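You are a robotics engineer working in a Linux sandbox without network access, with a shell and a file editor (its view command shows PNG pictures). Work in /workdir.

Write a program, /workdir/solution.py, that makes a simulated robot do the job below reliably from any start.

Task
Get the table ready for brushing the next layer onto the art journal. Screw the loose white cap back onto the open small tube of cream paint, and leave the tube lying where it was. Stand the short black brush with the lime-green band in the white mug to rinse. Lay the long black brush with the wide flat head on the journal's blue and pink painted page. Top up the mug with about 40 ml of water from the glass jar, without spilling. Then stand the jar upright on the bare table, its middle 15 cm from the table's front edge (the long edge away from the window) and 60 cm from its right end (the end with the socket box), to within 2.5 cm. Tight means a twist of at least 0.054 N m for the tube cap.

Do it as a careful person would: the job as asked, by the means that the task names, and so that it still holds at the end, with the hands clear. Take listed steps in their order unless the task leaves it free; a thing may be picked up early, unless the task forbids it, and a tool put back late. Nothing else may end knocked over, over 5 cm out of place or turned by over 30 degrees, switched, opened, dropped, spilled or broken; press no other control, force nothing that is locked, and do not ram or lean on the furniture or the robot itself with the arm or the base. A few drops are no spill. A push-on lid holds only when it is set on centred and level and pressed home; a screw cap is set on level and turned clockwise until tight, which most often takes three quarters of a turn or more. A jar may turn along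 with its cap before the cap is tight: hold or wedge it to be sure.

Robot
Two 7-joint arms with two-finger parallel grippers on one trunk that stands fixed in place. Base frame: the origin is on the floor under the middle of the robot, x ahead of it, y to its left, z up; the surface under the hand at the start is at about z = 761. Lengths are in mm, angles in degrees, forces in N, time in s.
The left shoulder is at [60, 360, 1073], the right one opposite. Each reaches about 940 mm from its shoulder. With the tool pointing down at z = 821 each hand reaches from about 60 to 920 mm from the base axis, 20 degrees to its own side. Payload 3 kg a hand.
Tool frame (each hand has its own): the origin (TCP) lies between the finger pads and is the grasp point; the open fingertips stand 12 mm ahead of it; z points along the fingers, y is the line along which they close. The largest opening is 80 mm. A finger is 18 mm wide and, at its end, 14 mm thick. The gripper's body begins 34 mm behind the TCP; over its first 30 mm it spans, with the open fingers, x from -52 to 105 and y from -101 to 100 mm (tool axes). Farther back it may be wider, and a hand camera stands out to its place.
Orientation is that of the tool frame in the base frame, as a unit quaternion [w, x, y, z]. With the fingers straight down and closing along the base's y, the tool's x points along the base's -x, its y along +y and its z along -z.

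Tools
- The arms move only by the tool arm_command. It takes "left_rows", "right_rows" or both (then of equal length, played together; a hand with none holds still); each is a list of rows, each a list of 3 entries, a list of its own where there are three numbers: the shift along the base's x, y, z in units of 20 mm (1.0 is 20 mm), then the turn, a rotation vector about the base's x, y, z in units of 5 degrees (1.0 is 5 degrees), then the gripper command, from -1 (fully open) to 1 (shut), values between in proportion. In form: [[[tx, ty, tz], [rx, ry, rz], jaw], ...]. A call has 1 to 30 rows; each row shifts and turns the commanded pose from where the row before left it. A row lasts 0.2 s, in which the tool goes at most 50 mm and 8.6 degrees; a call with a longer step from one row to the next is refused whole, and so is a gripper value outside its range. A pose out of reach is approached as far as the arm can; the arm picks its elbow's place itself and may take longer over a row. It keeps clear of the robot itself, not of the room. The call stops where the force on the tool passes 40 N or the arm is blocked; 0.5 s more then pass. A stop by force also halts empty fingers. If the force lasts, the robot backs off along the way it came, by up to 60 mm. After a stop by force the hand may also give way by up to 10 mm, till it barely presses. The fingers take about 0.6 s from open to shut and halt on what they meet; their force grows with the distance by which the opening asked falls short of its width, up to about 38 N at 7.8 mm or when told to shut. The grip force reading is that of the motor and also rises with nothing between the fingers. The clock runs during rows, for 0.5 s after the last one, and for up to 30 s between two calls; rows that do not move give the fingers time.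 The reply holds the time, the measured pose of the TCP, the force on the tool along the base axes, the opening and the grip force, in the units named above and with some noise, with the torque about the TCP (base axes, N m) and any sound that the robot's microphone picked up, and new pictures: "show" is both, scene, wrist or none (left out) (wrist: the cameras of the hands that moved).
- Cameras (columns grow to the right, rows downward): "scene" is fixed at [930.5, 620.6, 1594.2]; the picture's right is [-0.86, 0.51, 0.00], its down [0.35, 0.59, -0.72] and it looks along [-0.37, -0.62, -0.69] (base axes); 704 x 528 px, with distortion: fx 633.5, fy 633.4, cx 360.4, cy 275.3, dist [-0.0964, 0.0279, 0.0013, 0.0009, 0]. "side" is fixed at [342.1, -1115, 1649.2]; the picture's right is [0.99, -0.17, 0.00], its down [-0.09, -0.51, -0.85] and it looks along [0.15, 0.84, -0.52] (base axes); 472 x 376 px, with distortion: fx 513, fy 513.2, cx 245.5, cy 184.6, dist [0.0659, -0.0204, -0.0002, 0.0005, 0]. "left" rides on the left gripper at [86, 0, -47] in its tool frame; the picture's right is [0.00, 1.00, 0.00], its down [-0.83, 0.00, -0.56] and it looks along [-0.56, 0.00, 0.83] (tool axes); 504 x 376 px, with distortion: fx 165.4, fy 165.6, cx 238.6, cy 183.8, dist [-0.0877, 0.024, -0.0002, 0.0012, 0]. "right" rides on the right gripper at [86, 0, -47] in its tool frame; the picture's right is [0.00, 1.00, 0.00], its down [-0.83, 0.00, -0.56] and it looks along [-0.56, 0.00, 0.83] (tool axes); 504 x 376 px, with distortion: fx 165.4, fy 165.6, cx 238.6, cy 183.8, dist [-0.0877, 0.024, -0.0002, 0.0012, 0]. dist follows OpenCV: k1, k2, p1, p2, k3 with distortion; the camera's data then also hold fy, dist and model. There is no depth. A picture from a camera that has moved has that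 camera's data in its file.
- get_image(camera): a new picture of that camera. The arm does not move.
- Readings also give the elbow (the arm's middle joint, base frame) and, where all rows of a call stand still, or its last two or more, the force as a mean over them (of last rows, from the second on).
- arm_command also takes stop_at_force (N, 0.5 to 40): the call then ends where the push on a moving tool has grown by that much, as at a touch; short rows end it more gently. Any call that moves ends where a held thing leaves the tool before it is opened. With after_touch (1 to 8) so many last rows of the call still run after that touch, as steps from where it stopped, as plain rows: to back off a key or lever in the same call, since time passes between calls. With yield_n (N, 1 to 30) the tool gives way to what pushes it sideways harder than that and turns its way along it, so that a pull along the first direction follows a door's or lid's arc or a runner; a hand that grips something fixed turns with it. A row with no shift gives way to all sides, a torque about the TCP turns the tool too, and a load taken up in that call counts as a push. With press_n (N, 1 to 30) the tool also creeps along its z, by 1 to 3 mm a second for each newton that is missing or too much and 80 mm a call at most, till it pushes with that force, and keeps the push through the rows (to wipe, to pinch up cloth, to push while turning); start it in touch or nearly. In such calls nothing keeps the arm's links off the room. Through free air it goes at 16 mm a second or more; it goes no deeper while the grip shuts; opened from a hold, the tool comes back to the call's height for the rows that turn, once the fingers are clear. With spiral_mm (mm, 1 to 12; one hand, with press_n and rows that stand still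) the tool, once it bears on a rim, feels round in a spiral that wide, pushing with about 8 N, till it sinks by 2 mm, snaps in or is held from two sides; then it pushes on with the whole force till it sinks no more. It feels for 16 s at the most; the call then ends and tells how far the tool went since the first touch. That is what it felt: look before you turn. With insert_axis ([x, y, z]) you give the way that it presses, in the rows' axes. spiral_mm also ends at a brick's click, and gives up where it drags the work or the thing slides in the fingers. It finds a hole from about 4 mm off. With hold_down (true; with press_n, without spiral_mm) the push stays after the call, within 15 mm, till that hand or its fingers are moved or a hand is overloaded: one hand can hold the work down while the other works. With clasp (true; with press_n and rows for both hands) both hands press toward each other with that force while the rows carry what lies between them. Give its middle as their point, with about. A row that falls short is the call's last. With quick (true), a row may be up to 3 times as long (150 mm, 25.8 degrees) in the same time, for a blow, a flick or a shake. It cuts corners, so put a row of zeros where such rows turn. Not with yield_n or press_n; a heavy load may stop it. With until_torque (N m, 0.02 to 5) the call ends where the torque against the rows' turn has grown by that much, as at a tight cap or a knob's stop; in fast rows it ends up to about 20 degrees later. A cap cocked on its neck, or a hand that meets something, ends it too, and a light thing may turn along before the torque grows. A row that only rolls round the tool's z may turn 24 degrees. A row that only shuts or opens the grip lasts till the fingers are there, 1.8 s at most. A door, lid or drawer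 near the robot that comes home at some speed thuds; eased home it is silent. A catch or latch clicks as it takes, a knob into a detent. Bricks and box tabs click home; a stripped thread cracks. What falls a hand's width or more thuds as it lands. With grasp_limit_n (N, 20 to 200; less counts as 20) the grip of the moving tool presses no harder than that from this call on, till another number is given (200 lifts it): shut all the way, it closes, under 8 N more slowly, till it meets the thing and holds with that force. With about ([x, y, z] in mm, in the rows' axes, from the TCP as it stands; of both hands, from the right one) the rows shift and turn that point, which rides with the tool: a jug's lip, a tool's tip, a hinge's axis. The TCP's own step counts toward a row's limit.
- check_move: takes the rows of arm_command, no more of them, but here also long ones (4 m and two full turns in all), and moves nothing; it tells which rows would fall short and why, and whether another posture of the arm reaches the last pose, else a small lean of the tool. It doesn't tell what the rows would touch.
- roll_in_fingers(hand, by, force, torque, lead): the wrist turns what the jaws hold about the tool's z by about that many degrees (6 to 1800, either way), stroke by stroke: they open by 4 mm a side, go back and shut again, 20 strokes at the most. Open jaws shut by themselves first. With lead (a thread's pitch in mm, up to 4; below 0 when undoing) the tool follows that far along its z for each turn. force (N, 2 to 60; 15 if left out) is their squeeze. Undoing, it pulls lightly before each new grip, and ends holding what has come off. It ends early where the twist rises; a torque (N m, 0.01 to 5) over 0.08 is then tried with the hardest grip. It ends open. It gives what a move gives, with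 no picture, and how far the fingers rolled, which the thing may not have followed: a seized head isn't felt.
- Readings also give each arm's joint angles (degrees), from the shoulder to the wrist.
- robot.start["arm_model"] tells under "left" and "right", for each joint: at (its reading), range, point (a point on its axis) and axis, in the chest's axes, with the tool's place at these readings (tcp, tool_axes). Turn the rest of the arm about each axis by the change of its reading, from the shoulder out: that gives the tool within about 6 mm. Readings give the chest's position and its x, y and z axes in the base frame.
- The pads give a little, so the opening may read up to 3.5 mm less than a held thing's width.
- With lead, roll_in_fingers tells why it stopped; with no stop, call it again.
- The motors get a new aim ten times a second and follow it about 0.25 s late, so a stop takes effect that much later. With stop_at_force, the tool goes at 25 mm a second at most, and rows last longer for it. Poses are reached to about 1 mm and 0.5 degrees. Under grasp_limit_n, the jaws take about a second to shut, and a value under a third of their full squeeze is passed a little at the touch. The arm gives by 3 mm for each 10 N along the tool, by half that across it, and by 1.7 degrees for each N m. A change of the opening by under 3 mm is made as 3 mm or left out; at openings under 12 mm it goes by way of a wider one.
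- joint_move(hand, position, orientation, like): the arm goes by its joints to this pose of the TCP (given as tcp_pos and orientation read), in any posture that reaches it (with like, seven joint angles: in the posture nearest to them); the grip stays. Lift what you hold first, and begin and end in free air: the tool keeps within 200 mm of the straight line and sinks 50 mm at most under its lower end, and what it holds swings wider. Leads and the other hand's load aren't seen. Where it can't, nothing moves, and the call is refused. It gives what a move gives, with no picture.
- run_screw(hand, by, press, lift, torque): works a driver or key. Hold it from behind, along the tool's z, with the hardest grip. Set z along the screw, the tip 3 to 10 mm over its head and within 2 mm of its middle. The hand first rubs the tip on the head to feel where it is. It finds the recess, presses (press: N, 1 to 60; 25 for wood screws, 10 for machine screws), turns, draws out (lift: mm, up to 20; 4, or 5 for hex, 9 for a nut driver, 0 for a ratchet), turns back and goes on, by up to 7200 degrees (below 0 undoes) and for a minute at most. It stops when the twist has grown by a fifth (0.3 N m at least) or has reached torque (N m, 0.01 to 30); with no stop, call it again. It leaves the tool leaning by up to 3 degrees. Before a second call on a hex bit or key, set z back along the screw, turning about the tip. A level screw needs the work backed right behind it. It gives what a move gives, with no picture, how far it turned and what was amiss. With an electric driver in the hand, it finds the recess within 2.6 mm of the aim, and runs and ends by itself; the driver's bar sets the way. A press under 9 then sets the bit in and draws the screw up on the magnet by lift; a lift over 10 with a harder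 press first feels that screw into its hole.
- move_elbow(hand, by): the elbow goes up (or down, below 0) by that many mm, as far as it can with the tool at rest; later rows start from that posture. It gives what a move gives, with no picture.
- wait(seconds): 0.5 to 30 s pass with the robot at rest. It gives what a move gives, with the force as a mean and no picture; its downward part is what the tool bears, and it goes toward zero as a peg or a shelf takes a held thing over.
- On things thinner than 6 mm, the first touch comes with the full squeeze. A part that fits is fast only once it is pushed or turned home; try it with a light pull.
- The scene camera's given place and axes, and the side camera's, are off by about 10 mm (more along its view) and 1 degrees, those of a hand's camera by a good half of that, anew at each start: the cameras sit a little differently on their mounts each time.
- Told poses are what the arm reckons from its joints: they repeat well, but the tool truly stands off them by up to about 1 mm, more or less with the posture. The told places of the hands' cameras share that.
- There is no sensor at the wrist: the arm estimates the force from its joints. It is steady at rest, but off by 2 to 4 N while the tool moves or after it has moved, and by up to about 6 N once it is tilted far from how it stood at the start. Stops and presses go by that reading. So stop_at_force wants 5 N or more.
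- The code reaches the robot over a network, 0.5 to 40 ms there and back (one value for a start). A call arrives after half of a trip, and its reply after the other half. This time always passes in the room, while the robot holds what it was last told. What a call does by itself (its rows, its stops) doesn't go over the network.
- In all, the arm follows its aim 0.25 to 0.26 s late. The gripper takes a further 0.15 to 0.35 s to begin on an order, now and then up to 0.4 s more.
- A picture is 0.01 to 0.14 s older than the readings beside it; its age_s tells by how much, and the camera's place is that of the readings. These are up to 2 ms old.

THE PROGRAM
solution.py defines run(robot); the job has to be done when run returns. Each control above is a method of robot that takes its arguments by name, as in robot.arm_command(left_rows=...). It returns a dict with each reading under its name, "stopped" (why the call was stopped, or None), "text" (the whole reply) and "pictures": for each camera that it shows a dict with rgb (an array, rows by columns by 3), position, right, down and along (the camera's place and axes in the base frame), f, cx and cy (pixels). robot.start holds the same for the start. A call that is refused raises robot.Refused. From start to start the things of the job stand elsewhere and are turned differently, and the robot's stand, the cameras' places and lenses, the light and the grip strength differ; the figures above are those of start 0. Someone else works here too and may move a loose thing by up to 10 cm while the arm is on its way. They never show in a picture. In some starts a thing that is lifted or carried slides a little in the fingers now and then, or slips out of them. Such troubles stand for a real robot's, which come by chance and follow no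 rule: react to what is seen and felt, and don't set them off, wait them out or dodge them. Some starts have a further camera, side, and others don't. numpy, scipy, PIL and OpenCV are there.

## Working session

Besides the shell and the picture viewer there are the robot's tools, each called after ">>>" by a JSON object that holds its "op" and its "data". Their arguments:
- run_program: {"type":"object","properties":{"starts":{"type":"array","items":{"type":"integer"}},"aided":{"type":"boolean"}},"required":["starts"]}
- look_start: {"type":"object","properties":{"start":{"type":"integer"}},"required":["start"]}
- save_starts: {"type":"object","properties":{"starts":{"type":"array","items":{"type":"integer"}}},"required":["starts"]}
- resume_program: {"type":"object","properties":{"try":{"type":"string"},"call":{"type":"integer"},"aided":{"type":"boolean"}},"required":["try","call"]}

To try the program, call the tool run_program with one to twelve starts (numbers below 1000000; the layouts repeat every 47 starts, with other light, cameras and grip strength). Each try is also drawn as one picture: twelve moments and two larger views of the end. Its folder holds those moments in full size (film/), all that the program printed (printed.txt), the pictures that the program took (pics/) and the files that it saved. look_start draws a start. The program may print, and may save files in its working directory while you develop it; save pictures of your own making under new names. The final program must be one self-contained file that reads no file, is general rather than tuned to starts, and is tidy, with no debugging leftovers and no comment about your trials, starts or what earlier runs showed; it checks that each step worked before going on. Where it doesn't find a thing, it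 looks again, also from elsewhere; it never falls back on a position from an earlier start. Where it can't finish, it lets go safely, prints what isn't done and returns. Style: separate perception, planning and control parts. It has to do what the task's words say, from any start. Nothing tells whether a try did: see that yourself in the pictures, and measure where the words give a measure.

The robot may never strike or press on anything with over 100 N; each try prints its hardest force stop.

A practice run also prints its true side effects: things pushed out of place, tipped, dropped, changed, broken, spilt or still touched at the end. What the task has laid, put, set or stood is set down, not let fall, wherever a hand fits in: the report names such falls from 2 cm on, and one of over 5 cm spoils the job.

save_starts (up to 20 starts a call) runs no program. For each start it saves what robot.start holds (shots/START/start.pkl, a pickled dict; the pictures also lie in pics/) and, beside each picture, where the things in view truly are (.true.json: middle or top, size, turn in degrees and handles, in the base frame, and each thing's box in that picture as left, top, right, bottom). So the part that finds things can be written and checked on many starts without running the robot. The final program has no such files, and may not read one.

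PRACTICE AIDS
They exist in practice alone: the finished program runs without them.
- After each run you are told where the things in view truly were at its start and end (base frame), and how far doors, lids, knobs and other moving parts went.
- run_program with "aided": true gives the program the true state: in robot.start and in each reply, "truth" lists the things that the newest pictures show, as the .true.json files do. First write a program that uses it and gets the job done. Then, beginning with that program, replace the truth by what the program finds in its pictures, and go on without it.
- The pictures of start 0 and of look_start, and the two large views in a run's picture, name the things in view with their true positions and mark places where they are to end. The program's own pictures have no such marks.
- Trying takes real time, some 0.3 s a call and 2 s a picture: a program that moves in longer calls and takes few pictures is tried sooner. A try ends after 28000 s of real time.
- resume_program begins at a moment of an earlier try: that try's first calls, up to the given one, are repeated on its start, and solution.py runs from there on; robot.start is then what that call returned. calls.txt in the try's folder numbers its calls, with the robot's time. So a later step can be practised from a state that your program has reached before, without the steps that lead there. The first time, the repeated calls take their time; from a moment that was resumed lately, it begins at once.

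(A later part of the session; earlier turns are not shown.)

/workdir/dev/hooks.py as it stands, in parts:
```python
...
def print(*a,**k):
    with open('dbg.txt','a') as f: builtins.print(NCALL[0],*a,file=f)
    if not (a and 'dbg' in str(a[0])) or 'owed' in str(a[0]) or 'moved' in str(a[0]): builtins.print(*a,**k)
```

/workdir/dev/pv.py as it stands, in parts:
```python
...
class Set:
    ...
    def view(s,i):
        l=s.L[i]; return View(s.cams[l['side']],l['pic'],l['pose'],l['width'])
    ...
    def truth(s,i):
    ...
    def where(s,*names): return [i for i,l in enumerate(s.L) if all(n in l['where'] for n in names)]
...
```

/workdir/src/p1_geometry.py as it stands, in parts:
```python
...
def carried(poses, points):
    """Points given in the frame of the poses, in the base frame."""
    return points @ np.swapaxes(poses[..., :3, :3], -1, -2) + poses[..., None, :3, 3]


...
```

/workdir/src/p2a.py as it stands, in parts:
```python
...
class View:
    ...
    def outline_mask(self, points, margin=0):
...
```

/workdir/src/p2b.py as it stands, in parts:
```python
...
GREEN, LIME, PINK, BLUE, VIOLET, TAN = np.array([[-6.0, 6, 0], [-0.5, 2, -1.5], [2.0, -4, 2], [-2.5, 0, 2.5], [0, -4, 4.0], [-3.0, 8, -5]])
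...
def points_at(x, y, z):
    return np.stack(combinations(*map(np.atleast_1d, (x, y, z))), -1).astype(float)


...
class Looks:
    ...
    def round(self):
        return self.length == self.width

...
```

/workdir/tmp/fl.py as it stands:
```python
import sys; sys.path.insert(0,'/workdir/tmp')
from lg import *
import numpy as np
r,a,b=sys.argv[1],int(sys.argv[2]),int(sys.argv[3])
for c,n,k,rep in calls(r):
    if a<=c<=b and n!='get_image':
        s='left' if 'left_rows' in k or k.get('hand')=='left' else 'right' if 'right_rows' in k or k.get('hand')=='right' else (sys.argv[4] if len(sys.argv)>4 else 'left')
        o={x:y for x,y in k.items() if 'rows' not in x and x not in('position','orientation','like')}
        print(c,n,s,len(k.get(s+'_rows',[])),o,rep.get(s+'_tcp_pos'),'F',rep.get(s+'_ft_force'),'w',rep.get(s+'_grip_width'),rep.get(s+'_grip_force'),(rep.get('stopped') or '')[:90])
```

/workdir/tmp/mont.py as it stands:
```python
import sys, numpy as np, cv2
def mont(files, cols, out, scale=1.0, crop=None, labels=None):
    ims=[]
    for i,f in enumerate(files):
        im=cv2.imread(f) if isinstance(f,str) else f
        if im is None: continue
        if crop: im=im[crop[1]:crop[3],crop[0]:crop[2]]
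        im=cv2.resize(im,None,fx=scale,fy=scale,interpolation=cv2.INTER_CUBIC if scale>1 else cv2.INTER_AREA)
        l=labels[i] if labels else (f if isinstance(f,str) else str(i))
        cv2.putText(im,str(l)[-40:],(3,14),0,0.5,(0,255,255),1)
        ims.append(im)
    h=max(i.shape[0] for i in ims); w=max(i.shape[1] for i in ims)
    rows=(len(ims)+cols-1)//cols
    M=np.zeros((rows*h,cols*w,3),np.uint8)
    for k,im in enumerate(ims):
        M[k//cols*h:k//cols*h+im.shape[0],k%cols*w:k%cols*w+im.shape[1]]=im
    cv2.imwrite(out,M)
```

```bash
cd /workdir; cat src/p2d.py
```

```text
def find_neck(views, guess):
    """The tip of the upright tube's neck, where a dot of paint lies in a white ring."""
    def score(tips, _=None):
        dot, white = (np.array([view.colours(tips[:, None] + ring(radius, 0, 12)) @ YELLOW for view in views]) for radius in (1.5, 4.3))
        return np.nan_to_num(np.tanh(dot - white)).mean((0, 2))

    across = np.arange(-12, 12.1, 1.5)
    tips = guess + points_at(across, across, np.arange(-21, 12.1, 1.5))
    tip = climb(score, tips[score(tips).argmax()], [1, 1, 1], (0.8, 0.4, 0.2))
    return tip if score(tip[None])[0] > 0.45 else None


def standing_frames(mug, stances):
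    """Frames of the short brush in the mug, given the side on which it leans on the rim and the place of its tip."""
    rim = mug.point(TABLE + MUG_HEIGHT) + heading(stances[:, 0]) * (MUG_BORE - 4)
    tip = mug.point(TABLE + MUG_FLOOR + 3) + heading(stances[:, 0]) * stances[:, 1:2] + heading(stances[:, 0] + 90) * stances[:, 2:]
    down = unit(tip - rim)
    level = unit(np.cross(UP, down))
    return pose(tip - down * BRUSH_LENGTH["short brush"] / 2, np.stack([down, level, np.cross(down, level)], -1))


def find_standing_brush(views, mug, least_score):
    """The tip and the end of the short brush as it leans in the mug, if it is there."""
    def score(stances, spread):
        return evidence(views, lambda eye, gap: lime_band_cues(eye, gap, -30, 0.0), standing_frames(mug, stances), spread)[0]

    stances = np.stack(combinations(np.arange(0.0, 360, 6), np.arange(-38, 1, 9.5), np.arange(-27, 28, 9)), -1)
    stances = stances[np.hypot(stances[:, 1], stances[:, 2]) < MUG_BORE + 2]
    fits = np.array([climb(score, stances[i], [2, 2, 2], (1.5, 0.7)) for i in np.argsort(-score(stances, 3.0))[:6]])
    scores = score(fits, 0.0)
    ends = carried(standing_frames(mug, fits)[scores.argmax()], np.outer([0.5, -0.5], X_AXIS) * BRUSH_LENGTH["short brush"])
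    return ends if scores.max() > least_score else None


def band_has_shifted(before, after):
    """Whether the lime band of the pinched short brush shows elsewhere between the fingers than it did before."""
    def first_row(view):
        window = view.outline_mask(carried(view.tool, points_at([-36, 36], [-4, 4], [-4, 16])))
        rows = np.nonzero(window & ((view.raw - view.camera.cast) @ LIME > 1.5))[0]
        return np.percentile(rows, 10) if len(rows) > 5 else np.nan

    return abs(np.nan_to_num(first_row(after)) - first_row(before)) > 2.5


def find_held_jar(view, held):
    """The tool's pose in the frame of the jar, which may have slid between the pads, from the bright rings of its neck."""
    def frames(slides):
        return view.tool @ shifted(np.linalg.inv(held), slides)

    def score(slides, spread):
        return evidence([view], glass_ring_cues, frames(slides), spread)[0]

    slides = points_at(np.arange(-24, 24.1, 1.5), 0, np.arange(-12, 12.1, 1.5))
    fits = np.array([climb(score, start, [1, 0.5, 1], (1.0, 0.5, 0.25)) for start in (np.zeros(3), slides[score(slides, 1.0).argmax()])])
    scores = score(fits, 0.0) - [0, 0.03]
    return np.linalg.inv(frames(fits)[scores.argmax()]) @ view.tool if scores.max() > 0.25 else held


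def water_level(view, spot):
    """How high the water stands in the jar, seen from above; None if its outline is not clear.

    The jar's rings tell how far off it is. The water is a green disc with a dark edge.
    """
    def rings(shifts, spread):
        return evidence([view], glass_ring_cues, pose(spot.point(TABLE) + shifts, np.eye(3)), spread)[0]

    def outline(shifts, _=None):
        inner, edge, beside, outer = (view.colours(base + shifts[:, None] + ring(WATER_RADIUS + offset, 0, 72))
                                      for offset in (-1.2, -0.45, 0.45, 1.5))
        green_within, green_without = (np.tanh(4 * colours @ GREEN + 1.2) for colours in (inner, outer))
        return np.nan_to_num(np.tanh(5 * (edge - beside) @ DARK).clip(0) + (green_within - green_without) / 2).mean(1)

    base = spot.point(TABLE) + climb(rings, np.zeros(3), [1, 1, 1], (1.0, 0.5, 0.25, 0.12))
    across = np.arange(-1.5, 1.6, 0.5)
    shifts = points_at(across, across, np.arange(25, 88.1, 1))
    best = climb(outline, shifts[outline(shifts).argmax()], [0.5, 0.5, 1], (0.4, 0.2, 0.1))
    return float(best[2]) if outline(best[None])[0] > 0.5 else None


class Sight:
    """Keeps the scene up to date from the pictures that the hands take."""
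    WORK_AREA = Grid(290, 1080, -560, 560, 2.0)

    def __init__(self, scene):
        self.scene = scene
        self.cameras = {side: Camera() for side in SIDES}

    def view(self, side, picture, tool, opening):
        return View(self.cameras[side], picture, tool, opening)

    def take_in(self, views):
        """Reads the whole table from the views of a survey; gives the names of what it could not find."""
        scene, things = self.scene, {}
        if scene.clutter is None:
            calibrate(views)
            balance_colours(views)
        scene.standing_brush = None
        for name, looks in LOOKS.items():
            if name == "cap" and scene.capped or name == "short brush" and scene.standing_brush is not None:
                continue
            page = things.get("page")
            things[name], score = best_fit(views, name, spots_on_table(views, name, self.WORK_AREA, page, 8), page)
            print("  dbg found", name, np.round([things[name].x, things[name].y, things[name].yaw], 1), round(score, 2))
            if score < looks.least_score:
                return [name]
            if name == "mug":
                things[name] = replace(things[name], yaw=handle_direction(views, things[name]))
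                scene.standing_brush = find_standing_brush(views, things[name], 0.35)
        scene.jar_goal = scene.jar_goal or find_jar_goal(views, things["page"])
        if scene.jar_goal is None:
            return ["the table's edges"]
        scene.things = things
        scene.clutter = find_clutter(views, scene)
        return []

    def follow(self, name, views):
        """Updates a thing from ever newer views, and the tall things near it; tells whether the thing is still to be seen."""
        for other in {"mug", "jar"} & set(self.scene.things) - {name}:
            self.relocate(other, views[-1], 0.45)
        found = self.relocate(name, views[-1], LOOKS[name].least_score)
        if found == "in place":
            spot, score = fitted(views, name, self.scene.things[name], self.scene.things["page"])
            if score > LOOKS[name].least_score:
                self.put(name, spot)
        return found != "lost"

    def relocate(self, name, view, least_score):
        """Checks a thing against one view, and looks round for it where its known place fits less than well."""
        known, page = self.scene.things[name], self.scene.things["page"]
        if share_seen([view], name, known, page) < 0.5:
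            return "hidden"
        score = fitted([view], name, known, page)[1]
        if score < least_score + 0.1:
            spot, better = best_fit([view], name, spots_nearby([view], name, known, page), page)
            if better > max(score + 0.2, least_score) and share_seen([view], name, spot, page) > 0.6:
                print("  dbg moved", name, known, spot, round(score, 2), round(better, 2))
                self.put(name, spot)
                return "moved"
        return "in place" if score > 0.6 * least_score else "lost"

    def put(self, name, spot):
        scene, known = self.scene, self.scene.things[name]
        if LOOKS[name].round or name == "page":
            spot = replace(spot, yaw=known.yaw + (name == "page") * wrap(2 * (spot.yaw - known.yaw)) / 2)
        if name == "mug" and scene.standing_brush is not None:
            scene.standing_brush = scene.standing_brush + spot.point(0.0) - known.point(0.0)
        scene.things[name] = spot
```

```bash
cd /workdir; cat src/p4_control.py
```

```text
# ======================================================================================
# Control
# ======================================================================================

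SURVEY_HEIGHT = 245.0
SURVEY = {"left": [(410, 250, 0, -20, 0), (560, 110, -45, -12, 0), (650, 350, -20, -12, 0), (740, 110, 35, -10, 0),
                   (800, 200, 20, 25, 180)],
          "right": [(400, -190, 0, -22, 0), (400, -450, -80, -10, 0), (640, -330, -20, -12, 0), (570, -70, 45, -12, 0),
                    (760, -90, 70, -5, 0), (800, -260, 0, 25, 180)]}
SECOND_SURVEY = {"left": [(380, 420, -30, -15, 0), (400, 60, -20, -25, 0), (620, 230, 40, -20, 0), (760, 300, -40, 0, 0),
                          (790, 50, -15, 20, 180)],
                 "right": [(380, -330, 30, -15, 0), (520, -520, -20, -20, 0), (560, -200, -30, -20, 0), (740, -420, 40, 0, 0),
                           (800, -130, 15, 20, 180)]}
ATTEMPTS, TRIES = 16, 5
GENTLE_GRIP, FULL_GRIP = 20, 200
POUR_TOLERANCE, LEAST_POUR = 8.0, 14.0


class Mishap(Exception):
    """Something went otherwise than planned; the step may be tried again."""


class Refusal(Mishap):
    """The robot did not accept a call, and nothing has moved."""


@dataclass
class Load:
    """What a hand holds: its width, where it sits in the hand, how it looked there and whether it has slid far."""
    name: str
    width: float
    held: np.ndarray = None
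    first_view: View = None
    slid: bool = False


class Hand:
    """One arm with its gripper and camera."""

    def __init__(self, robot, readings, side):
        self.robot, self.readings, self.side = robot, readings, side
        chest = pose(readings["chest position"], np.transpose(readings["chest axes"]))
        self.arm = Arm(readings["arm_model"][side], chest, side)
        self.jaw = -1.0
        self.load = None
        self.parked = False

    def reading(self, name):
        return np.asarray(self.readings[f"{self.side}_{name}"], float)

    @property
    def pose(self):
        return pose(self.reading("tcp_pos"), Rotation.from_quat(np.roll(self.reading("orientation"), -1)).as_matrix())

    @property
    def posture(self):
        return np.radians(self.reading("joint angles"))

    @property
    def width(self):
        return float(self.reading("grip_width"))

    def call(self, control, **arguments):
        try:
            reply = getattr(self.robot, control)(**arguments)
        except self.robot.Refused as refusal:
            raise Refusal(f"{control} was refused: {refusal}") from refusal
        self.readings.update(reply)
        if "left the tool" in (reply.get("stopped") or ""):
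            self.readings.update(self.robot.wait(seconds=1.5))
            self.check_load()
            raise Mishap(reply["stopped"])
        self.check_load()
        return reply

    def check_load(self):
        """Notices a load that has left the fingers, or that they have caught again where it is narrower."""
        load = self.load
        if load and self.width < 0.6 * load.width - 1:
            self.load = None
            raise Mishap(f"the {load.name} slipped out of the fingers")
        if load and self.width < load.width - 6:
            self.load = replace(load, width=self.width, slid=True)
            raise Mishap(f"the {load.name} slid in the fingers")

    def command(self, rows, **options):
        return self.call("arm_command", **{f"{self.side}_rows": rows}, **options)["stopped"]

    def stay(self, count, **options):
        return self.command([[[0, 0, 0], [0, 0, 0], self.jaw]] * count, **options)

    def rows_through(self, poses):
        poses = np.array([self.pose, *poses])
        return [[(shift / 20).tolist(), (spin / 5).tolist(), self.jaw] for shift, spin in zip(*difference(poses[:-1], poses[1:]))]

    def can_play(self, poses):
        return "every row is in reach" in self.call("check_move", **{f"{self.side}_rows": self.rows_through(poses)})["text"]

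    def play(self, poses, **options):
        """Goes through the poses, one in each row; gives the reason if it was stopped."""
        self.parked, rows = False, self.rows_through(poses)
        for first in range(0, len(rows), 30):
            stopped = self.command(rows[first:first + 30], **options)
            if stopped:
                return stopped
        return None

    def glide(self, *goals, shift=45.0, spin=8.0):
        """Goes along straight lines through the goals, by at most this shift and spin in a row."""
        stopped = self.play(eased_steps([self.pose, *goals], shift, spin))
        miss, twist = map(np.linalg.norm, difference(self.pose, goals[-1]))
        if stopped or miss > 12 or twist > 5:
            raise Mishap(stopped or f"the {self.side} hand fell short of its goal")

    def feel(self, goal, slow, force=6.0):
        """Goes to the goal, slowly for the last part, and stops at a touch. Gives the distance that was left."""
        shift = difference(self.pose, goal)[0]
        stages = [(shifted(goal, -unit(shift) * slow), 5.0)] if np.linalg.norm(shift) > slow + 3 else []
        for stage, step in stages + [(goal, 1.5)]:
            if self.play(eased_steps([self.pose, stage], step, 2.0), stop_at_force=force):
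                break
        return float(difference(self.pose, goal)[0] @ unit(shift))

    def move_joints(self, goal, posture=None):
        self.parked = False
        posture = self.arm.postures(goal[None])[0][0] if posture is None else posture
        stopped = self.call("joint_move", hand=self.side, position=goal[:3, 3].tolist(), like=np.degrees(posture).tolist(),
                            orientation=np.roll(Rotation.from_matrix(goal[:3, :3]).as_quat(), 1).tolist())["stopped"]
        if stopped:
            raise Mishap(stopped)

    def swing(self, goal, posture=None):
        """Goes by the joints to a pose at travel height; where there is no direct way, by the parking pose."""
        try:
            self.move_joints(goal, posture)
        except Refusal:
            self.move_joints(parking_pose(self.arm))
            self.move_joints(goal, posture)

    def open(self, width):
        self.load, self.jaw = None, float(np.clip(1 - width / 40, -1, 1))
        self.stay(3)

    def shut(self, limit=GENTLE_GRIP):
        self.jaw = 1.0
        if self.stay(3, grasp_limit_n=limit):
            self.stay(3)

    def let_go(self):
        """Lowers what is held till it rests on something, and opens."""
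        self.feel(shifted(self.pose, UP * (TABLE + FINGER_TIP - self.pose[2, 3])), slow=10)
        self.open(80)

    def rise(self):
        """Goes up clear of all things, straight or else away from the shoulder, then to travel height."""
        for slant in (0.0, 0.4):
            here = self.pose
            if here[2, 3] < TABLE + TRAVEL_HEIGHT - 20:
                outward = heading(yaw_of(here[:3, 3] - self.arm.shoulder))
                clear = shifted(here, (UP + slant * outward) * max(0.0, TABLE + 220 - here[2, 3]))
                self.play(eased_steps([here, clear, overhead(self.arm, clear, TABLE + TRAVEL_HEIGHT)], 45.0, 8.0))
            if self.pose[2, 3] > TABLE + TRAVEL_HEIGHT - 60:
                return
        raise Mishap(f"the {self.side} hand could not rise")

    def park(self):
        if not self.parked:
            self.rise()
            self.swing(parking_pose(self.arm))
            self.parked = True

    def picture(self, pause):
        self.call("wait", seconds=pause)
        return self.robot.get_image(camera=self.side)["pictures"][self.side]


class Job:
    """The steps of the task. Each checks its result, and can be begun anew after a mishap."""

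    def __init__(self, robot):
        readings = dict(robot.start)
        self.hands = {side: Hand(robot, readings, side) for side in SIDES}
        self.arms = {side: hand.arm for side, hand in self.hands.items()}
        self.scene = Scene()
        self.sight = Sight(self.scene)
        self.tube_home = None
        self.first_volume = None

    def persist(self, step):
        """Tries a step until it is done; after a mishap all is put down and the table is surveyed again."""
        for attempt in range(ATTEMPTS):
            try:
                if attempt or not self.scene.things:
                    self.put_all_down()
                    self.survey()
                step()
                return True
            except Mishap as mishap:
                print(f"trouble: {mishap}")
        return False

    def finish(self):
        """Leaves both hands empty and clear of the table."""
        for remaining in range(TRIES, -1, -1):
            try:
                if remaining > 1:
                    self.put_all_down()
                for hand in self.hands.values():
                    if hand.load:
                        hand.let_go()
                    hand.park()
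                return
            except Mishap as mishap:
                print(f"trouble: {mishap}")

    def put_all_down(self):
        ways = {"cap": self.put_cap_down, "tube": self.put_tube_home, "jar": self.put_jar_at_goal,
                "short brush": self.lay_brush_aside, "long brush": self.lay_brush_aside}
        for hand in (self.hands["right"], self.hands["left"]):
            if hand.load:
                ways[hand.load.name](hand)

    # ---- looking and getting there

    def look(self, hand, pause=0.5):
        picture = hand.picture(pause)
        view = self.sight.view(hand.side, picture, hand.pose, hand.width)
        if hand.load and hand.load.name in BRUSH_LENGTH:
            view.blank(carried(hand.pose, brush_hull(hand.load.name, hand.load.held)))
        return view

    def survey(self):
        views = []
        for tour in (SURVEY, SECOND_SURVEY):
            for side, stops in tour.items():
                views += self.look_around(self.hands[side], stops)
            missing = self.sight.take_in(views)
            if not missing:
                return
        raise Mishap("not found: " + ", ".join(missing))

    def look_around(self, hand, stops):
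        self.make_way_for(hand)
        views = []
        for x, y, yaw, pitch, roll in stops:
            goal = pose([x, y, TABLE + SURVEY_HEIGHT], tool_axes(yaw, pitch, roll))
            if not views or roll:
                hand.rise()
                hand.swing(overhead(hand.arm, goal, TABLE + TRAVEL_HEIGHT))
            if not views:
                hand.open(80)
            hand.glide(goal)
            views.append(self.look(hand))
        return views

    def make_way_for(self, hand):
        for other in self.hands.values():
            if other is not hand and not other.load:
                other.park()

    def enter(self, route, name):
        """Brings the route's hand to the first pose of the route, in the planned posture."""
        if route is None:
            raise Mishap(f"there is no safe way for the {name}")
        hand = self.hands[route.side]
        self.make_way_for(hand)
        hand.rise()
        hand.swing(route.poses["entry"], route.postures["entry"])
        return hand

    def close_in(self, name, plan):
        """Comes down to just over a thing, looking on the way; plans anew if something has been moved.

        Gives the hand, the route and the shift and turn by which the thing was found off its planned place.
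        """
        for _ in range(TRIES):
            planned, route = dict(self.scene.things), plan()
            hand, views = self.enter(route, name), []
            if not hand.load:
                hand.open(route.opening)
            for stage in [stage for stage in ("entry", "above", "near") if stage in route.poses]:
                if views:
                    hand.glide(route.poses[stage])
                views.append(self.look(hand))
                if not self.sight.follow(name, views) and stage != "entry":
                    raise Mishap(f"the {name} is no longer where it was")
                if any(spot.differs(planned[other]) for other, spot in self.scene.things.items()):
                    break
            else:
                return hand, route, displacement(name, planned[name], self.scene.things[name])
        raise Mishap(f"the {name} could not be approached")

    def fetch(self, name, plan, least, most):
        """Takes a round thing or the tube, checks its width and lifts it; gives the hand and its route."""
        hand, route, correction = self.close_in(name, plan)
        near, final, lifted = (correction @ route.poses[stage] for stage in ("near", "final", "lifted"))
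        hand.glide(near, between(near, final, 0.2), shift=15.0)
        if hand.feel(final, slow=6) > 3:
            hand.glide(near, shift=15.0)
            raise Mishap(f"the fingers met something on the way to the {name}")
        hand.shut()
        width = hand.width
        if not least < width < most:
            hand.open(route.opening)
            hand.glide(near, shift=15.0)
            raise Mishap(f"the fingers closed to {width:.0f} mm on the {name}")
        if name == "jar":
            hand.shut(FULL_GRIP)
        spot, hand.load = self.scene.things.pop(name), Load(name, width, route.notes.get("held"))
        if name == "tube" and self.tube_home is None:
            self.tube_home = spot
        hand.glide(lifted, shift=10.0)
        return hand, route

    def confirm(self, name, hand, expected, reach, views):
        """Checks that a thing that has been let go is seen where it should be."""
        self.scene.things[name] = expected
        if not self.sight.follow(name, views) or self.scene.things[name].distance(expected) > reach:
            raise Mishap(f"the {name} is not where it was put")

    # ---- the cap

    def cap_tube(self):
        scene, turner, holder = self.scene, self.hands["right"], self.hands["left"]
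        if scene.capped:
            if scene.things["tube"].differs(self.tube_home, 12, 10):
                self.shift_tube_home()
            return
        if self.tube_home is not None and plan_tube_grip(holder.arm, scene) is None:
            self.shift_tube_home()
        _, route = self.fetch("cap", lambda: plan_cap_grip(turner.arm, scene), 30, 38)
        turner.glide(route.poses["waiting"], shift=25.0)
        _, route = self.fetch("tube", lambda: plan_tube_grip(holder.arm, scene), 30, 46)
        turner.check_load()
        holder.glide(*(route.poses[stage] for stage in ("turned", "tipped", "shown")), shift=20.0, spin=5.0)
        self.set_cap_on_neck(turner, holder)
        self.screw_on(turner, holder)
        self.put_tube_home(holder)

    def set_cap_on_neck(self, turner, holder):
        """Looks at the neck from three sides and lowers the cap onto it."""
        guess = carried(holder.pose, NECK_IN_HAND[None])[0]
        stops, views = neck_viewpoints(guess), []
        turner.glide(shifted(turner.pose, UP * (stops[0, 2, 3] + 25 - turner.pose[2, 3])), shifted(stops[0], UP * 25), shift=30.0)
        for stop in stops:
            turner.glide(stop)
            views.append(self.look(turner))
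        holder.check_load()
        neck = find_neck(views, guess)
        if neck is None:
            raise Mishap("the tube's neck cannot be made out")
        touching = pose(neck + UP * (CAP_GRIP_HEIGHT - 1.5), CAPPING_AXES)
        turner.glide(shifted(touching, UP * 16), shifted(touching, UP * 7), shift=12.0)
        gap = turner.feel(shifted(touching, -UP * 12), slow=19)
        print("  dbg cap", np.round(neck - guess, 1), round(gap, 1))
        turner.stay(5, press_n=6)

    def screw_on(self, turner, holder):
        cap, height, turner.load = turner.load, turner.pose[2, 3], None
        reply = turner.call("roll_in_fingers", hand=turner.side, by=720, force=20, torque=CAP_TORQUE, lead=CAP_LEAD)
        print("  dbg roll", reply["fingers rolled"], round(height - turner.pose[2, 3], 1), reply["stopped"])
        if "torque" not in (reply["stopped"] or "") or reply["fingers rolled"] < 250:
            turner.call("roll_in_fingers", hand=turner.side, by=-720, force=20, lead=-CAP_LEAD)
            turner.shut()
            turner.load = cap
            turner.glide(shifted(turner.pose, UP * 30), shift=5.0)
            raise Mishap("the cap did not run down its thread")
        self.scene.capped = True
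        turner.open(70)
        turner.glide(shifted(turner.pose, UP * 40))
        holder.check_load()

    def put_cap_down(self, hand):
        waiting = waiting_pose(self.scene)
        height = max(hand.pose[2, 3] + 30, waiting[2, 3])
        hand.glide(shifted(hand.pose, UP * 30), shifted(waiting, UP * (height - waiting[2, 3])), waiting, shift=25.0)
        hand.feel(shifted(waiting, UP * (TABLE + CAP_GRIP_HEIGHT - waiting[2, 3])), slow=10)
        hand.open(56)
        hand.glide(waiting)

    def shift_tube_home(self):
        self.put_tube_home(self.fetch("tube", lambda: plan_tube_shift(self.arms, self.scene, self.tube_home), 30, 46)[0])

    def put_tube_home(self, hand):
        self.make_way_for(hand)
        route = plan_tube_return(hand.arm, self.scene, hand.pose, hand.posture, hand.load.held, self.tube_home)
        if route is None:
            route = plan_tube_laying(hand.arm, self.scene, hand.load.held, self.tube_home)
            self.enter(route, "tube")
        hand.glide(*(route.poses[stage] for stage in ("tipped", "turned", "above", "near") if stage in route.poses),
                   shift=20.0, spin=5.0)
        hand.feel(shifted(route.poses["final"], -UP * 2), slow=16)
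        hand.open(66)
        hand.glide(route.poses["near"], shift=20.0)
        hand.glide(shifted(route.poses["near"], UP * 60))
        self.confirm("tube", hand, self.tube_home, 12, [self.look(hand)])

    # ---- the brushes

    def fetch_brush(self, name, plan):
        """Takes a lying brush. A slanting pinch may only turn it towards the fingers; then it is pinched again."""
        for _ in range(TRIES):
            hand, route, _ = self.close_in(name, plan)
            (grip,), (held,), (to_journal,) = brush_grip(self.scene, name, route.notes["shape"][None])
            self.reach_beside_brush(hand, grip, to_journal)
            height = hand.pose[2, 3]
            hand.shut()
            print("  dbg", name, route.side, route.notes["shape"], "w", hand.width, "rise", round(hand.pose[2, 3] - height, 1))
            if 2.5 < hand.width < 20 and hand.pose[2, 3] - height < 1.5:
                hand.load = Load(name, hand.width, held, self.look(hand))
                del self.scene.things[name]
                hand.glide(shifted(hand.pose, UP * 40), shift=12.0)
                return hand
            hand.open(route.opening)
            hand.glide(route.poses["near"], route.poses["above"], shift=20.0)
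            self.sight.follow(name, [self.look(hand)])
        raise Mishap(f"the fingers did not get hold of the {name}")

    @staticmethod
    def reach_beside_brush(hand, grip, to_journal):
        """Lowers the fingertips till they touch; close to the journal, they feel for the gap beside it."""
        for remaining in range(TRIES if to_journal.any() else 0, -1, -1):
            hand.glide(shifted(grip, UP * 22), shifted(grip, UP * 16), shift=12.0)
            gap = hand.feel(shifted(grip, -UP * 4), slow=20, force=5.0) - 4
            print("  dbg gap", round(gap, 1), to_journal.round(1))
            if gap < 3 or not remaining:
                return
            grip = shifted(grip, to_journal * (-1.3 if gap > 7 else 0.9))
            hand.glide(shifted(hand.pose, UP * 10))

    def lay_brush(self, hand, route, correction):
        name = hand.load.name
        near, final = correction @ route.poses["near"], correction @ route.poses["final"]
        hand.glide(near)
        hand.feel(final, slow=14)
        hand.open(route.opening)
        hand.glide(near, shift=20.0)
        hand.glide(shifted(near, UP * 80))
        laid = correction @ frame_of(Spot(*route.notes["middle"][:2], route.notes["yaw"]))
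        self.confirm(name, hand, Spot(*laid[:2, 3], yaw_of(laid[:3, 0])), 30, [self.look(hand)])

    def lay_brush_aside(self, hand):
        route = plan_laying_aside(hand.arm, self.scene, hand.load.name, hand.load.held)
        self.enter(route, hand.load.name).glide(route.poses["above"])
        self.lay_brush(hand, route, np.eye(4))

    def stand_short_brush(self):
        scene = self.scene
        if scene.standing_brush is not None:
            return
        sides = rate_leaning_sides(self.arms, scene)
        if plan_short_brush_grip(self.arms, scene, sides) is None:
            self.lay_brush_aside(self.fetch_brush("short brush", lambda: plan_any_brush_grip(self.arms, scene, "short brush")))
        hand = self.fetch_brush("short brush", lambda: plan_short_brush_grip(self.arms, scene, sides))
        _, route, correction = self.close_in("mug", lambda: plan_standing(hand.arm, scene, hand.load.held, sides))
        near, final, clear, away, aside = (correction @ route.poses[stage] for stage in ("near", "final", "clear", "away", "aside"))
        hand.glide(near)
        if band_has_shifted(hand.load.first_view, self.look(hand)):
            raise Mishap("the short brush has swung in the fingers")
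        gap = hand.feel(final, slow=8)
        print("  dbg stand", route.notes["azimuth"], route.notes["lean"], round(gap, 1), hand.width)
        if gap > 8:
            hand.glide(near, shift=15.0)
            raise Mishap("the short brush did not go down into the mug")
        hand.open(route.opening)
        hand.glide(clear, shift=8.0)
        views = [self.look(hand)]
        hand.glide(away, aside)
        scene.standing_brush = find_standing_brush(views + [self.look(hand)], scene.things["mug"], 0.48)
        if scene.standing_brush is None:
            raise Mishap("the short brush is not seen in the mug")

    def lay_long_brush(self):
        scene = self.scene
        hand = self.fetch_brush("long brush", lambda: plan_long_brush_grip(self.arms, scene))
        _, route, correction = self.close_in("page", lambda: plan_laying_on_page(hand.arm, scene, hand.load.held))
        self.lay_brush(hand, route, correction)
        route = plan_head_touch(self.arms, scene)
        if route:
            hand = self.enter(route, "long brush")
            hand.open(0)
            hand.glide(route.poses["above"], route.poses["near"])
            print("  dbg touch", round(hand.feel(route.poses["final"], slow=20, force=5.0), 1))
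            hand.glide(route.poses["above"], shift=20.0)
            self.confirm("long brush", hand, scene.things["long brush"], 25, [self.look(hand)])

    # ---- the water

    def pour_and_set_jar(self):
        """Pours and stands the jar in its place, then looks how much has run out; pours again if it was too little."""
        scene, lag, volume = self.scene, 0.0, self.water_in_jar()
        self.first_volume = self.first_volume or volume
        for _ in range(TRIES):
            owed = POUR_ML - (self.first_volume - volume)
            print("  dbg owed", round(owed, 1), round(volume, 1), round(lag, 1))
            if owed < POUR_TOLERANCE:
                if scene.things["jar"].distance(scene.jar_goal) > 12:
                    self.move_jar_to_goal()
                return
            tilts = pouring_tilts(volume, max(owed, LEAST_POUR))
            self.pour(tilts + lag)
            before, volume = volume, self.water_in_jar()
            lag += 0.6 * tilt_shortfall(before, tilts, before - volume)
        raise Mishap("too little water has run out")

    def water_in_jar(self):
        """How much the standing jar holds, from pictures taken straight down into it."""
        hand, route, correction = self.close_in("jar", lambda: plan_look_into_jar(self.arms, self.scene))
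        levels = []
        for step in (10, 5, 0):
            hand.glide(shifted(correction @ route.poses["final"], UP * step))
            view = self.look(hand, 1.0)
            levels.append(water_level(view, fitted([view], "jar", self.scene.things["jar"], None)[0]))
        hand.glide(route.poses["above"])
        print("  dbg levels", np.round(np.array(levels, float), 1))
        if levels.count(None) > 1:
            raise Mishap("the water in the jar cannot be made out")
        return jar_volume(0.0, np.median([level for level in levels if level]))

    def move_jar_to_goal(self):
        self.put_jar_at_goal(self.fetch("jar", lambda: plan_jar_fetching(self.arms, self.scene), 55, 68)[0])

    def pour(self, tilts):
        scene = self.scene
        if plan_pouring(self.arms, scene) is None:
            self.move_jar_to_goal()
        hand, route = self.fetch("jar", lambda: plan_pouring(self.arms, scene), 64, 76)
        mug = scene.things["mug"]
        self.check_mug(hand, mug)
        beside = displacement("mug", mug, scene.things["mug"]) @ route.poses["beside"]
        hand.glide(beside, shift=18.0, spin=4.0)
        try:
            self.tip_jar(hand, route, mug, tilts)
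        finally:
            if hand.load:
                hand.glide(beside, shift=18.0, spin=4.0)
        self.put_jar_at_goal(hand)

    def check_mug(self, hand, planned_mug):
        view = self.look(hand)
        hand.load.held = find_held_jar(view, hand.load.held)
        if not self.sight.follow("mug", [view]) or self.scene.things["mug"].distance(planned_mug) > 20:
            raise Mishap("the mug has been moved")

    def tip_jar(self, hand, route, planned_mug, tilts):
        """Tips the jar to just short of its brim, checks the mug, the grip and the reach once more, and pours briskly."""
        def holding(tilts, **where):
            return tipped_jar(self.scene, route.notes["direction"], np.array(tilts), hand.load.held, route.notes["aside"], **where)

        seat = np.linalg.inv(hand.load.held)
        hand.glide(holding(LEANING_TILT, **LEANING), shift=12.0, spin=3.0)
        self.check_mug(hand, planned_mug)
        try:
            hand.glide(*holding(np.linspace(LEANING_TILT, tilts[0], 3)[1:]), shift=10.0, spin=2.5)
            hand.load.held = find_held_jar(self.look(hand), hand.load.held)
            print("  dbg pour", hand.side, hand.reading("grip_force"), (hand.load.held - route.notes["held"])[:3, 3].round(1))
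            if not -2.5 < (np.linalg.inv(hand.load.held) - seat)[2, 3] < 1.8:
                raise Mishap("the jar has swivelled between the pads")
            if not hand.can_play(holding(tilts[1:])) or hand.play(holding(tilts[1:])):
                raise Mishap("the arm could not make the pour")
        finally:
            if hand.load:
                hand.glide(*holding(np.linspace(tilts[0], LEANING_TILT, 3)[:2]), holding(LEANING_TILT, **LEANING), shift=12.0, spin=4.0)

    def put_jar_at_goal(self, hand):
        """Carries the jar to its place; if it has slid or there is no safe way, stands it down where it is."""
        scene = self.scene
        route = not hand.load.slid and plan_jar_setting(hand.arm, scene, hand.pose, hand.posture, hand.load.held, scene.jar_goal)
        if not route:
            self.stand_jar(hand, shifted(hand.pose, UP * (TABLE + JAR_GRIP_HEIGHT - hand.pose[2, 3])))
            raise Mishap("the jar had to be stood down on the way")
        hand.glide(*(route.poses[stage] for stage in ("level", "midway", "above")), shift=20.0, spin=4.0)
        final = route.poses["final"] @ np.linalg.inv(hand.load.held) @ find_held_jar(self.look(hand), hand.load.held)
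        hand.glide(shifted(final, UP * 20), shift=12.0, spin=4.0)
        self.stand_jar(hand, final)
        views = [self.look(hand)]
        hand.glide(route.poses["away"])
        self.confirm("jar", hand, scene.jar_goal, 12, views + [self.look(hand)])

    @staticmethod
    def stand_jar(hand, final):
        """Lowers the jar till it touches, making sure of an early touch with more force, and lets it go."""
        if hand.feel(shifted(final, -UP * 8), slow=18, force=5.0) > 14:
            hand.feel(shifted(final, -UP * 8), slow=18, force=8.0)
        hand.open(80)
        hand.glide(backed_off(hand.pose), shift=12.0)


def run(robot):
    job = Job(robot)
    steps = {"screw the cap onto the tube": job.cap_tube,
             "stand the short brush in the mug": job.stand_short_brush,
             "lay the long brush on the page": job.lay_long_brush,
             "top up the mug and stand the jar in its place": job.pour_and_set_jar}
    undone = list(itertools.dropwhile(lambda task: job.persist(steps[task]), steps))
    job.finish()
    print("not done: " + "; ".join(undone) if undone else "all done")
```

```bash
cd /workdir; cat > tmp/t61.py <<'E'
import sys; sys.path.insert(0,'/workdir/dev')
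from pv import *
def prof(view):
    window = view.outline_mask(carried(view.tool, points_at([-36, 36], [-4, 4], [-4, 16])))
    lime=np.where(window,(view.raw - view.camera.cast) @ LIME,-9)
    pk=lime.max()
    out=[]
    for thr in (max(0.7,0.5*pk),):
        rows = np.nonzero(lime > thr)[0]
        out.append(f"pk {pk:.1f} n {len(rows)} {np.percentile(rows,[10,50]).round(1) if len(rows) else None}")
    return ' '.join(out)
for r in sys.argv[1:]:
    S=Set(r)
    A=[i for i,l in enumerate(S.L) if l['where'][-1]=='fetch_brush' and 'stand_short_brush' in l['where'] and l['width']<15]
    B=[i for i,l in enumerate(S.L) if l['where'][-1]=='stand_short_brush' and l['width']<15]
    for b in B[:2]+B[2:][-1:]:
        a=max(x for x in A if x<b); o=[]
        for i in (a,b):
            v=S.view(i); t=S.truth(i).get('lime-banded brush'); 
            c=carried(np.linalg.inv(S.L[i]['pose']),np.array([t['centre']],float))[0] if t else np.zeros(3)
            o.append(f"{c.round()} {prof(v)}")
        print(r,S.L[b]['call'],' | '.join(o))
E
ls runs | tail -40 | tr '\n' ' '; python tmp/t61.py 33_{28,29,30,31,32,33,53,54,55,56,66,68} 32_{11,7,18,19,20,21,22,23,24,25,26,27}
```

```text
030_start2 030_start3 030_start4 030_start5 030_start6 030_start8 031_start10 031_start11 031_start12 031_start13 031_start14 031_start15 031_start16 031_start17 031_start5 031_start9 032_start11 032_start18 032_start19 032_start20 032_start21 032_start22 032_start23 032_start24 032_start25 032_start26 032_start27 032_start7 033_start28 033_start29 033_start30 033_start31 033_start32 033_start33 033_start53 033_start54 033_start55 033_start56 033_start66 033_start68 33_28 136 [-58.  -0.  10.] pk 2.8 n 147 [232.6 238. ] | [-57.   1.  10.] pk 4.3 n 153 [233. 239.]
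33_29 133 [-56.  -0.   8.] pk 2.7 n 104 [227.  231.5] | [-56.  -0.   9.] pk 4.1 n 102 [228. 233.]
33_30 221 [-56.  -0.   8.] pk 2.7 n 167 [245.6 250. ] | [-57.  -0.   9.] pk 4.2 n 140 [245. 251.]
33_31 133 [57. -0. 21.] pk 1.8 n 101 [270. 275.] | [57.  0. 21.] pk 1.5 n 54 [271. 276.]
33_31 216 [56. -0. 20.] pk 2.4 n 79 [270. 275.] | [55. -1. 21.] pk 1.5 n 53 [269.2 275. ]
33_31 1039 [-59.  -0.   9.] pk 2.9 n 168 [237. 242.] | [-60.  -0.   8.] pk 4.2 n 136 [237. 243.]
33_32 303 [-58.  -0.   8.] pk 3.0 n 122 [237. 241.] | [-58.   0.  10.] pk 3.8 n 105 [238. 243.]
33_33 261 [-57.  -0.  10.] pk 2.7 n 152 [221. 227.] | [-58.  -1.  15.] pk 4.0 n 128 [225. 230.]
33_53 136 [-58.  -0.  10.] pk 2.7 n 171 [223. 230.] | [-59.  -0.  12.] pk 4.1 n 135 [227. 233.]
33_54 132 [-55.  -1.  19.] pk 1.7 n 130 [238. 243.] | [-53.   1.  19.] pk 3.0 n 92 [238. 242.]
33_55 197 [-58.   0.  12.] pk 3.1 n 125 [239. 244.] | [-59.   0.  12.] pk 4.6 n 120 [239. 245.]
33_56 217 [-57.  -0.   8.] pk 2.5 n 133 [226. 232.] | [-56.  -0.  18.] pk 3.7 n 90 [233. 237.]
33_56 301 [-55.  -0.  22.] pk 3.3 n 99 [236. 239.] | [-55.   0.  22.] pk 3.7 n 74 [235. 239.]
33_66 134 [-57.  -1.   7.] pk 3.1 n 162 [249. 254.] | [-57.   0.   7.] pk 4.3 n 154 [249. 255.]
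33_68 135 [-58.  -0.  10.] pk 3.0 n 152 [221. 227.] | [-59.   1.  12.] pk 3.9 n 140 [222. 228.]
```

```bash
cd /workdir; python tmp/t60.py 33_31 33_56 32_21 33_54 | head -20
```

```text
33_31 133 [57. -0. 21.] (array([272., 276., 280.]), 38) | [57.  0. 21.] (array([272.2, 277. , 280.8]), 33) | [57.  0. 21.] (nan, 0)
33_31 216 [56. -0. 20.] (array([271., 275., 279.]), 56) | [55. -1. 21.] (array([269.4, 275. , 279. ]), 45) | [55. -1. 21.] (nan, 0)
33_31 299 [56.  1. 22.] (array([271., 275., 279.]), 58) | [56.  0. 22.] (array([269.2, 275. , 279. ]), 43) | [56. -0. 22.] (array([276., 276., 276.]), 1)
33_31 1039 [-59.  -0.   9.] (array([237., 242., 248.]), 159) | [-59.  -0.   8.] (array([237., 244., 251.]), 185) | [-60.  -0.   8.] (array([237., 243., 251.]), 181)
33_56 217 [-57.  -0.   8.] (array([227., 231., 236.]), 93) | [-56.  -0.  17.] (array([232.5, 238. , 243. ]), 156) | [-56.  -0.  18.] (array([233. , 238. , 242.6]), 115)
33_56 301 [-55.  -0.  22.] (array([235., 239., 243.]), 115) | [-56.  -0.  21.] (array([235., 240., 245.]), 125) | [-55.   0.  22.] (array([235., 239., 244.]), 97)
33_54 132 [-55.  -1.  19.] (array([240., 241., 244.]), 17) | [-53.  -0.  19.] (array([238., 243., 248.]), 133) | [-53.   1.  19.] (array([238., 242., 246.]), 92)
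```

```bash
cd /workdir; cat > tmp/t62.py <<'E'
import sys; sys.path.insert(0,'/workdir/dev')
from pv import *
def prof(view):
    window = view.outline_mask(carried(view.tool, points_at([-36, 36], [-4, 4], [-4, 16])))
    lime=np.where(window,(view.raw - view.camera.cast) @ LIME,-9)
    pk=lime.max()
    rows = np.nonzero(lime > max(0.7,0.5*pk))[0]
    return f"pk {pk:.1f} n {len(rows)} {np.percentile(rows,[10,50]).round(1) if len(rows) else None}"
for r in sys.argv[1:]:
    S=Set(r)
    for i,l in enumerate(S.L):
        if 'stand_short_brush' in l['where'] and l['width']<15:
            v=S.view(i); t=S.truth(i).get('lime-banded brush'); 
            c=carried(np.linalg.inv(l['pose']),np.array([t['centre']],float))[0] if t else np.zeros(3)
            print(r,l['call'],l['where'][-1],c.round(),prof(v))
E
python tmp/t62.py 32_21 33_33 33_53 32_22; grep -n "stand\|trouble" runs/032_start21/dbg.txt runs/033_start33/dbg.txt runs/033_start53/dbg.txt
```

```text
32_21 293 close_in [-51.   1.  43.] pk 1.7 n 7 [237.6 239. ]
32_21 296 close_in [-50.   0.  42.] pk 1.7 n 31 [238. 240.]
32_21 370 close_in [-59.  -0.  10.] pk 4.5 n 117 [228. 233.]
32_21 373 close_in [-58.   0.  10.] pk 4.1 n 121 [228. 233.]
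33_33 250 fetch_brush [-57.  -0.  10.] pk 2.7 n 152 [221. 227.]
33_33 255 close_in [-58.  -0.  15.] pk 4.5 n 131 [224. 230.]
33_33 258 close_in [-58.  -0.  16.] pk 4.0 n 127 [225. 230.]
33_33 261 stand_short_brush [-58.  -1.  15.] pk 4.0 n 128 [225. 230.]
33_53 125 fetch_brush [-58.  -0.  10.] pk 2.7 n 171 [223. 230.]
33_53 130 close_in [-59.  -0.  12.] pk 4.4 n 142 [227. 233.]
33_53 133 close_in [-59.   0.  12.] pk 4.3 n 127 [227. 233.]
33_53 136 stand_short_brush [-59.  -0.  12.] pk 4.1 n 135 [227. 233.]
32_22 124 close_in [-58.  -1.   8.] pk 4.3 n 94 [246. 251.]
32_22 127 close_in [-58.  -0.   8.] pk 4.1 n 92 [246. 251.]
runs/032_start21/dbg.txt:9:78 trouble: the tube slipped out of the fingers
runs/032_start21/dbg.txt:18:163 trouble: the tube slipped out of the fingers
runs/032_start21/dbg.txt:31:298   dbg stand 30.0 31.0 15.9 4.6
runs/032_start21/dbg.txt:32:299 trouble: the short brush did not go down into the mug
runs/032_start21/dbg.txt:33:306 trouble: the short brush slipped out of the fingers
runs/032_start21/dbg.txt:42:376   dbg stand 30.0 31.0 -0.1 6.0
runs/033_start33/dbg.txt:9:62 trouble: the cap slipped out of the fingers
runs/033_start33/dbg.txt:22:161 trouble: the tube slipped out of the fingers
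runs/033_start33/dbg.txt:32:263   dbg stand 90.0 31.0 5.1 4.9
runs/033_start53/dbg.txt:14:138   dbg stand 30.0 31.0 1.9 5.0
```

```bash
cd /workdir; cat runs/033_start30/dbg.txt | cut -c1-200 | head -60; python tmp/fl.py 33_30 108 124
```

```text
44   dbg found page [666.5 322.7   1.4] 0.58
44   dbg found mug [704.   21.5   0. ] 0.57
44   dbg found jar [823.8 -10.8   0. ] 0.46
44   dbg found tube [4.280e+02 3.798e+02 1.000e-01] 0.79
44   dbg found cap [400.  240.5   0. ] 0.78
44   dbg found long brush [623.3 -52.9   1. ] 0.57
44   dbg found short brush [940.3 194.7  94.6] 0.56
90   dbg cap [-0.2 -0.6  1.2] 11.4
92   STOP 92 roll_in_fingers the twist at the wrist rose to the torque asked for
92   dbg roll 463.0 6.7 the twist at the wrist rose to the torque asked for
118   dbg gap -1.5 [-0. -0.  0.]
119   STOP 119 arm_command stopped in row 1 (left hand): the held thing left the tool; the commanded pose is now the measured one
120 trouble: stopped in row 1 (left hand): the held thing left the tool; the commanded pose is now the measured one
164   dbg found page [666.8 322.7   1.4] 0.59
164   dbg found mug [704.3  21.5   0. ] 0.57
164   dbg found jar [824.  -11.1   0. ] 0.46
164   dbg found tube [ 4.282e+02  3.795e+02 -3.000e-01] 0.8
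164   dbg found long brush [623.  -52.9   1. ] 0.57
164   dbg found short brush [963.3 205.2 133.9] 0.57
178   dbg gap -1.3 [-0. -0.  0.]
179   dbg short brush left [ 30. -30.   0.   0.  20.] w 9.6 rise 0.1
207   dbg gap -1.4 [0. 0. 0.]
208   dbg short brush right [152.   0.   0.   0.   0.] w 5.8 rise 0.1
223   dbg stand 120.0 31.0 0.1 5.8
244   dbg gap -0.9 [-0.  0.  0.]
245   dbg long brush left [135.   0.   0.   0.  20.] w 7.8 rise 0.0
272   dbg touch 4.4
280   dbg moved mug Spot(x=704.3, y=18.8, yaw=-180.0) Spot(x=697.0, y=37.599999999999994, yaw=-180.0) 0.3 0.69
300   dbg levels [63.3 62.6 62.6]
300   dbg owed 40.0 200.2 0.0
327   dbg pour right 43.7 [ 2.7 -1.   0.7]
367   dbg levels [50.2 50.2 50. ]
367   dbg owed -2.4 157.8 0.0
369 all done
369 cpu 85
108 arm_command left 3 {} [752.3, 258.4, 1091.4] F [-1.4, 0.4, -0.1] w 45.8 0.1 
109 wait left 0 {'seconds': 0.5} [752.3, 258.4, 1091.3] F [-1.3, 0.4, -0.2] w 45.8 0.1 
111 arm_command left 8 {} [936.8, 232.0, 909.5] F [-0.1, 0.9, -0.5] w 45.8 0.2 
112 wait left 0 {'seconds': 0.5} [936.7, 232.0, 909.7] F [-0.1, 1.1, 0.0] w 45.8 0.0 
114 arm_command left 5 {} [935.5, 231.8, 818.9] F [-1.0, 0.6, 0.1] w 45.8 0.2 
115 wait left 0 {'seconds': 0.5} [935.5, 231.7, 819.3] F [-1.0, 0.9, 0.3] w 45.8 0.0 
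117 arm_command left 3 {} [936.4, 229.2, 796.0] F [-0.7, -0.6, -1.2] w 45.8 0.1 
118 arm_command left 16 {'stop_at_force': 5.0} [936.6, 229.6, 778.2] F [-1.2, 0.1, 0.0] w 45.8 0.1 stopped in row 16 (left hand): the force on the tool changed by as much as was asked; the 
119 arm_command left 3 {'grasp_limit_n': 20} [937.7, 229.9, 784.4] F [-1.2, 1.6, 1.8] w 0.0 34.1 stopped in row 1 (left hand): the held thing left the tool; the commanded pose is now the 
120 wait left 0 {'seconds': 1.5} [937.8, 229.8, 784.4] F [-0.8, 1.3, 1.2] w 0.0 33.9 
121 arm_command left 14 {} [752.3, 258.1, 1090.2] F [0.2, 0.2, -1.0] w 0.0 33.9 
122 joint_move left 0 {'hand': 'left'} [410.1, 249.7, 1091.0] F [-1.0, 1.3, -0.6] w 0.0 33.5 
123 arm_command left 3 {} [410.2, 249.6, 1091.1] F [-0.9, 1.2, -0.7] w 80.0 0.1 
124 arm_command left 2 {} [409.6, 249.9, 1006.4] F [-0.7, -0.2, -0.6] w 80.0 0.1 
```

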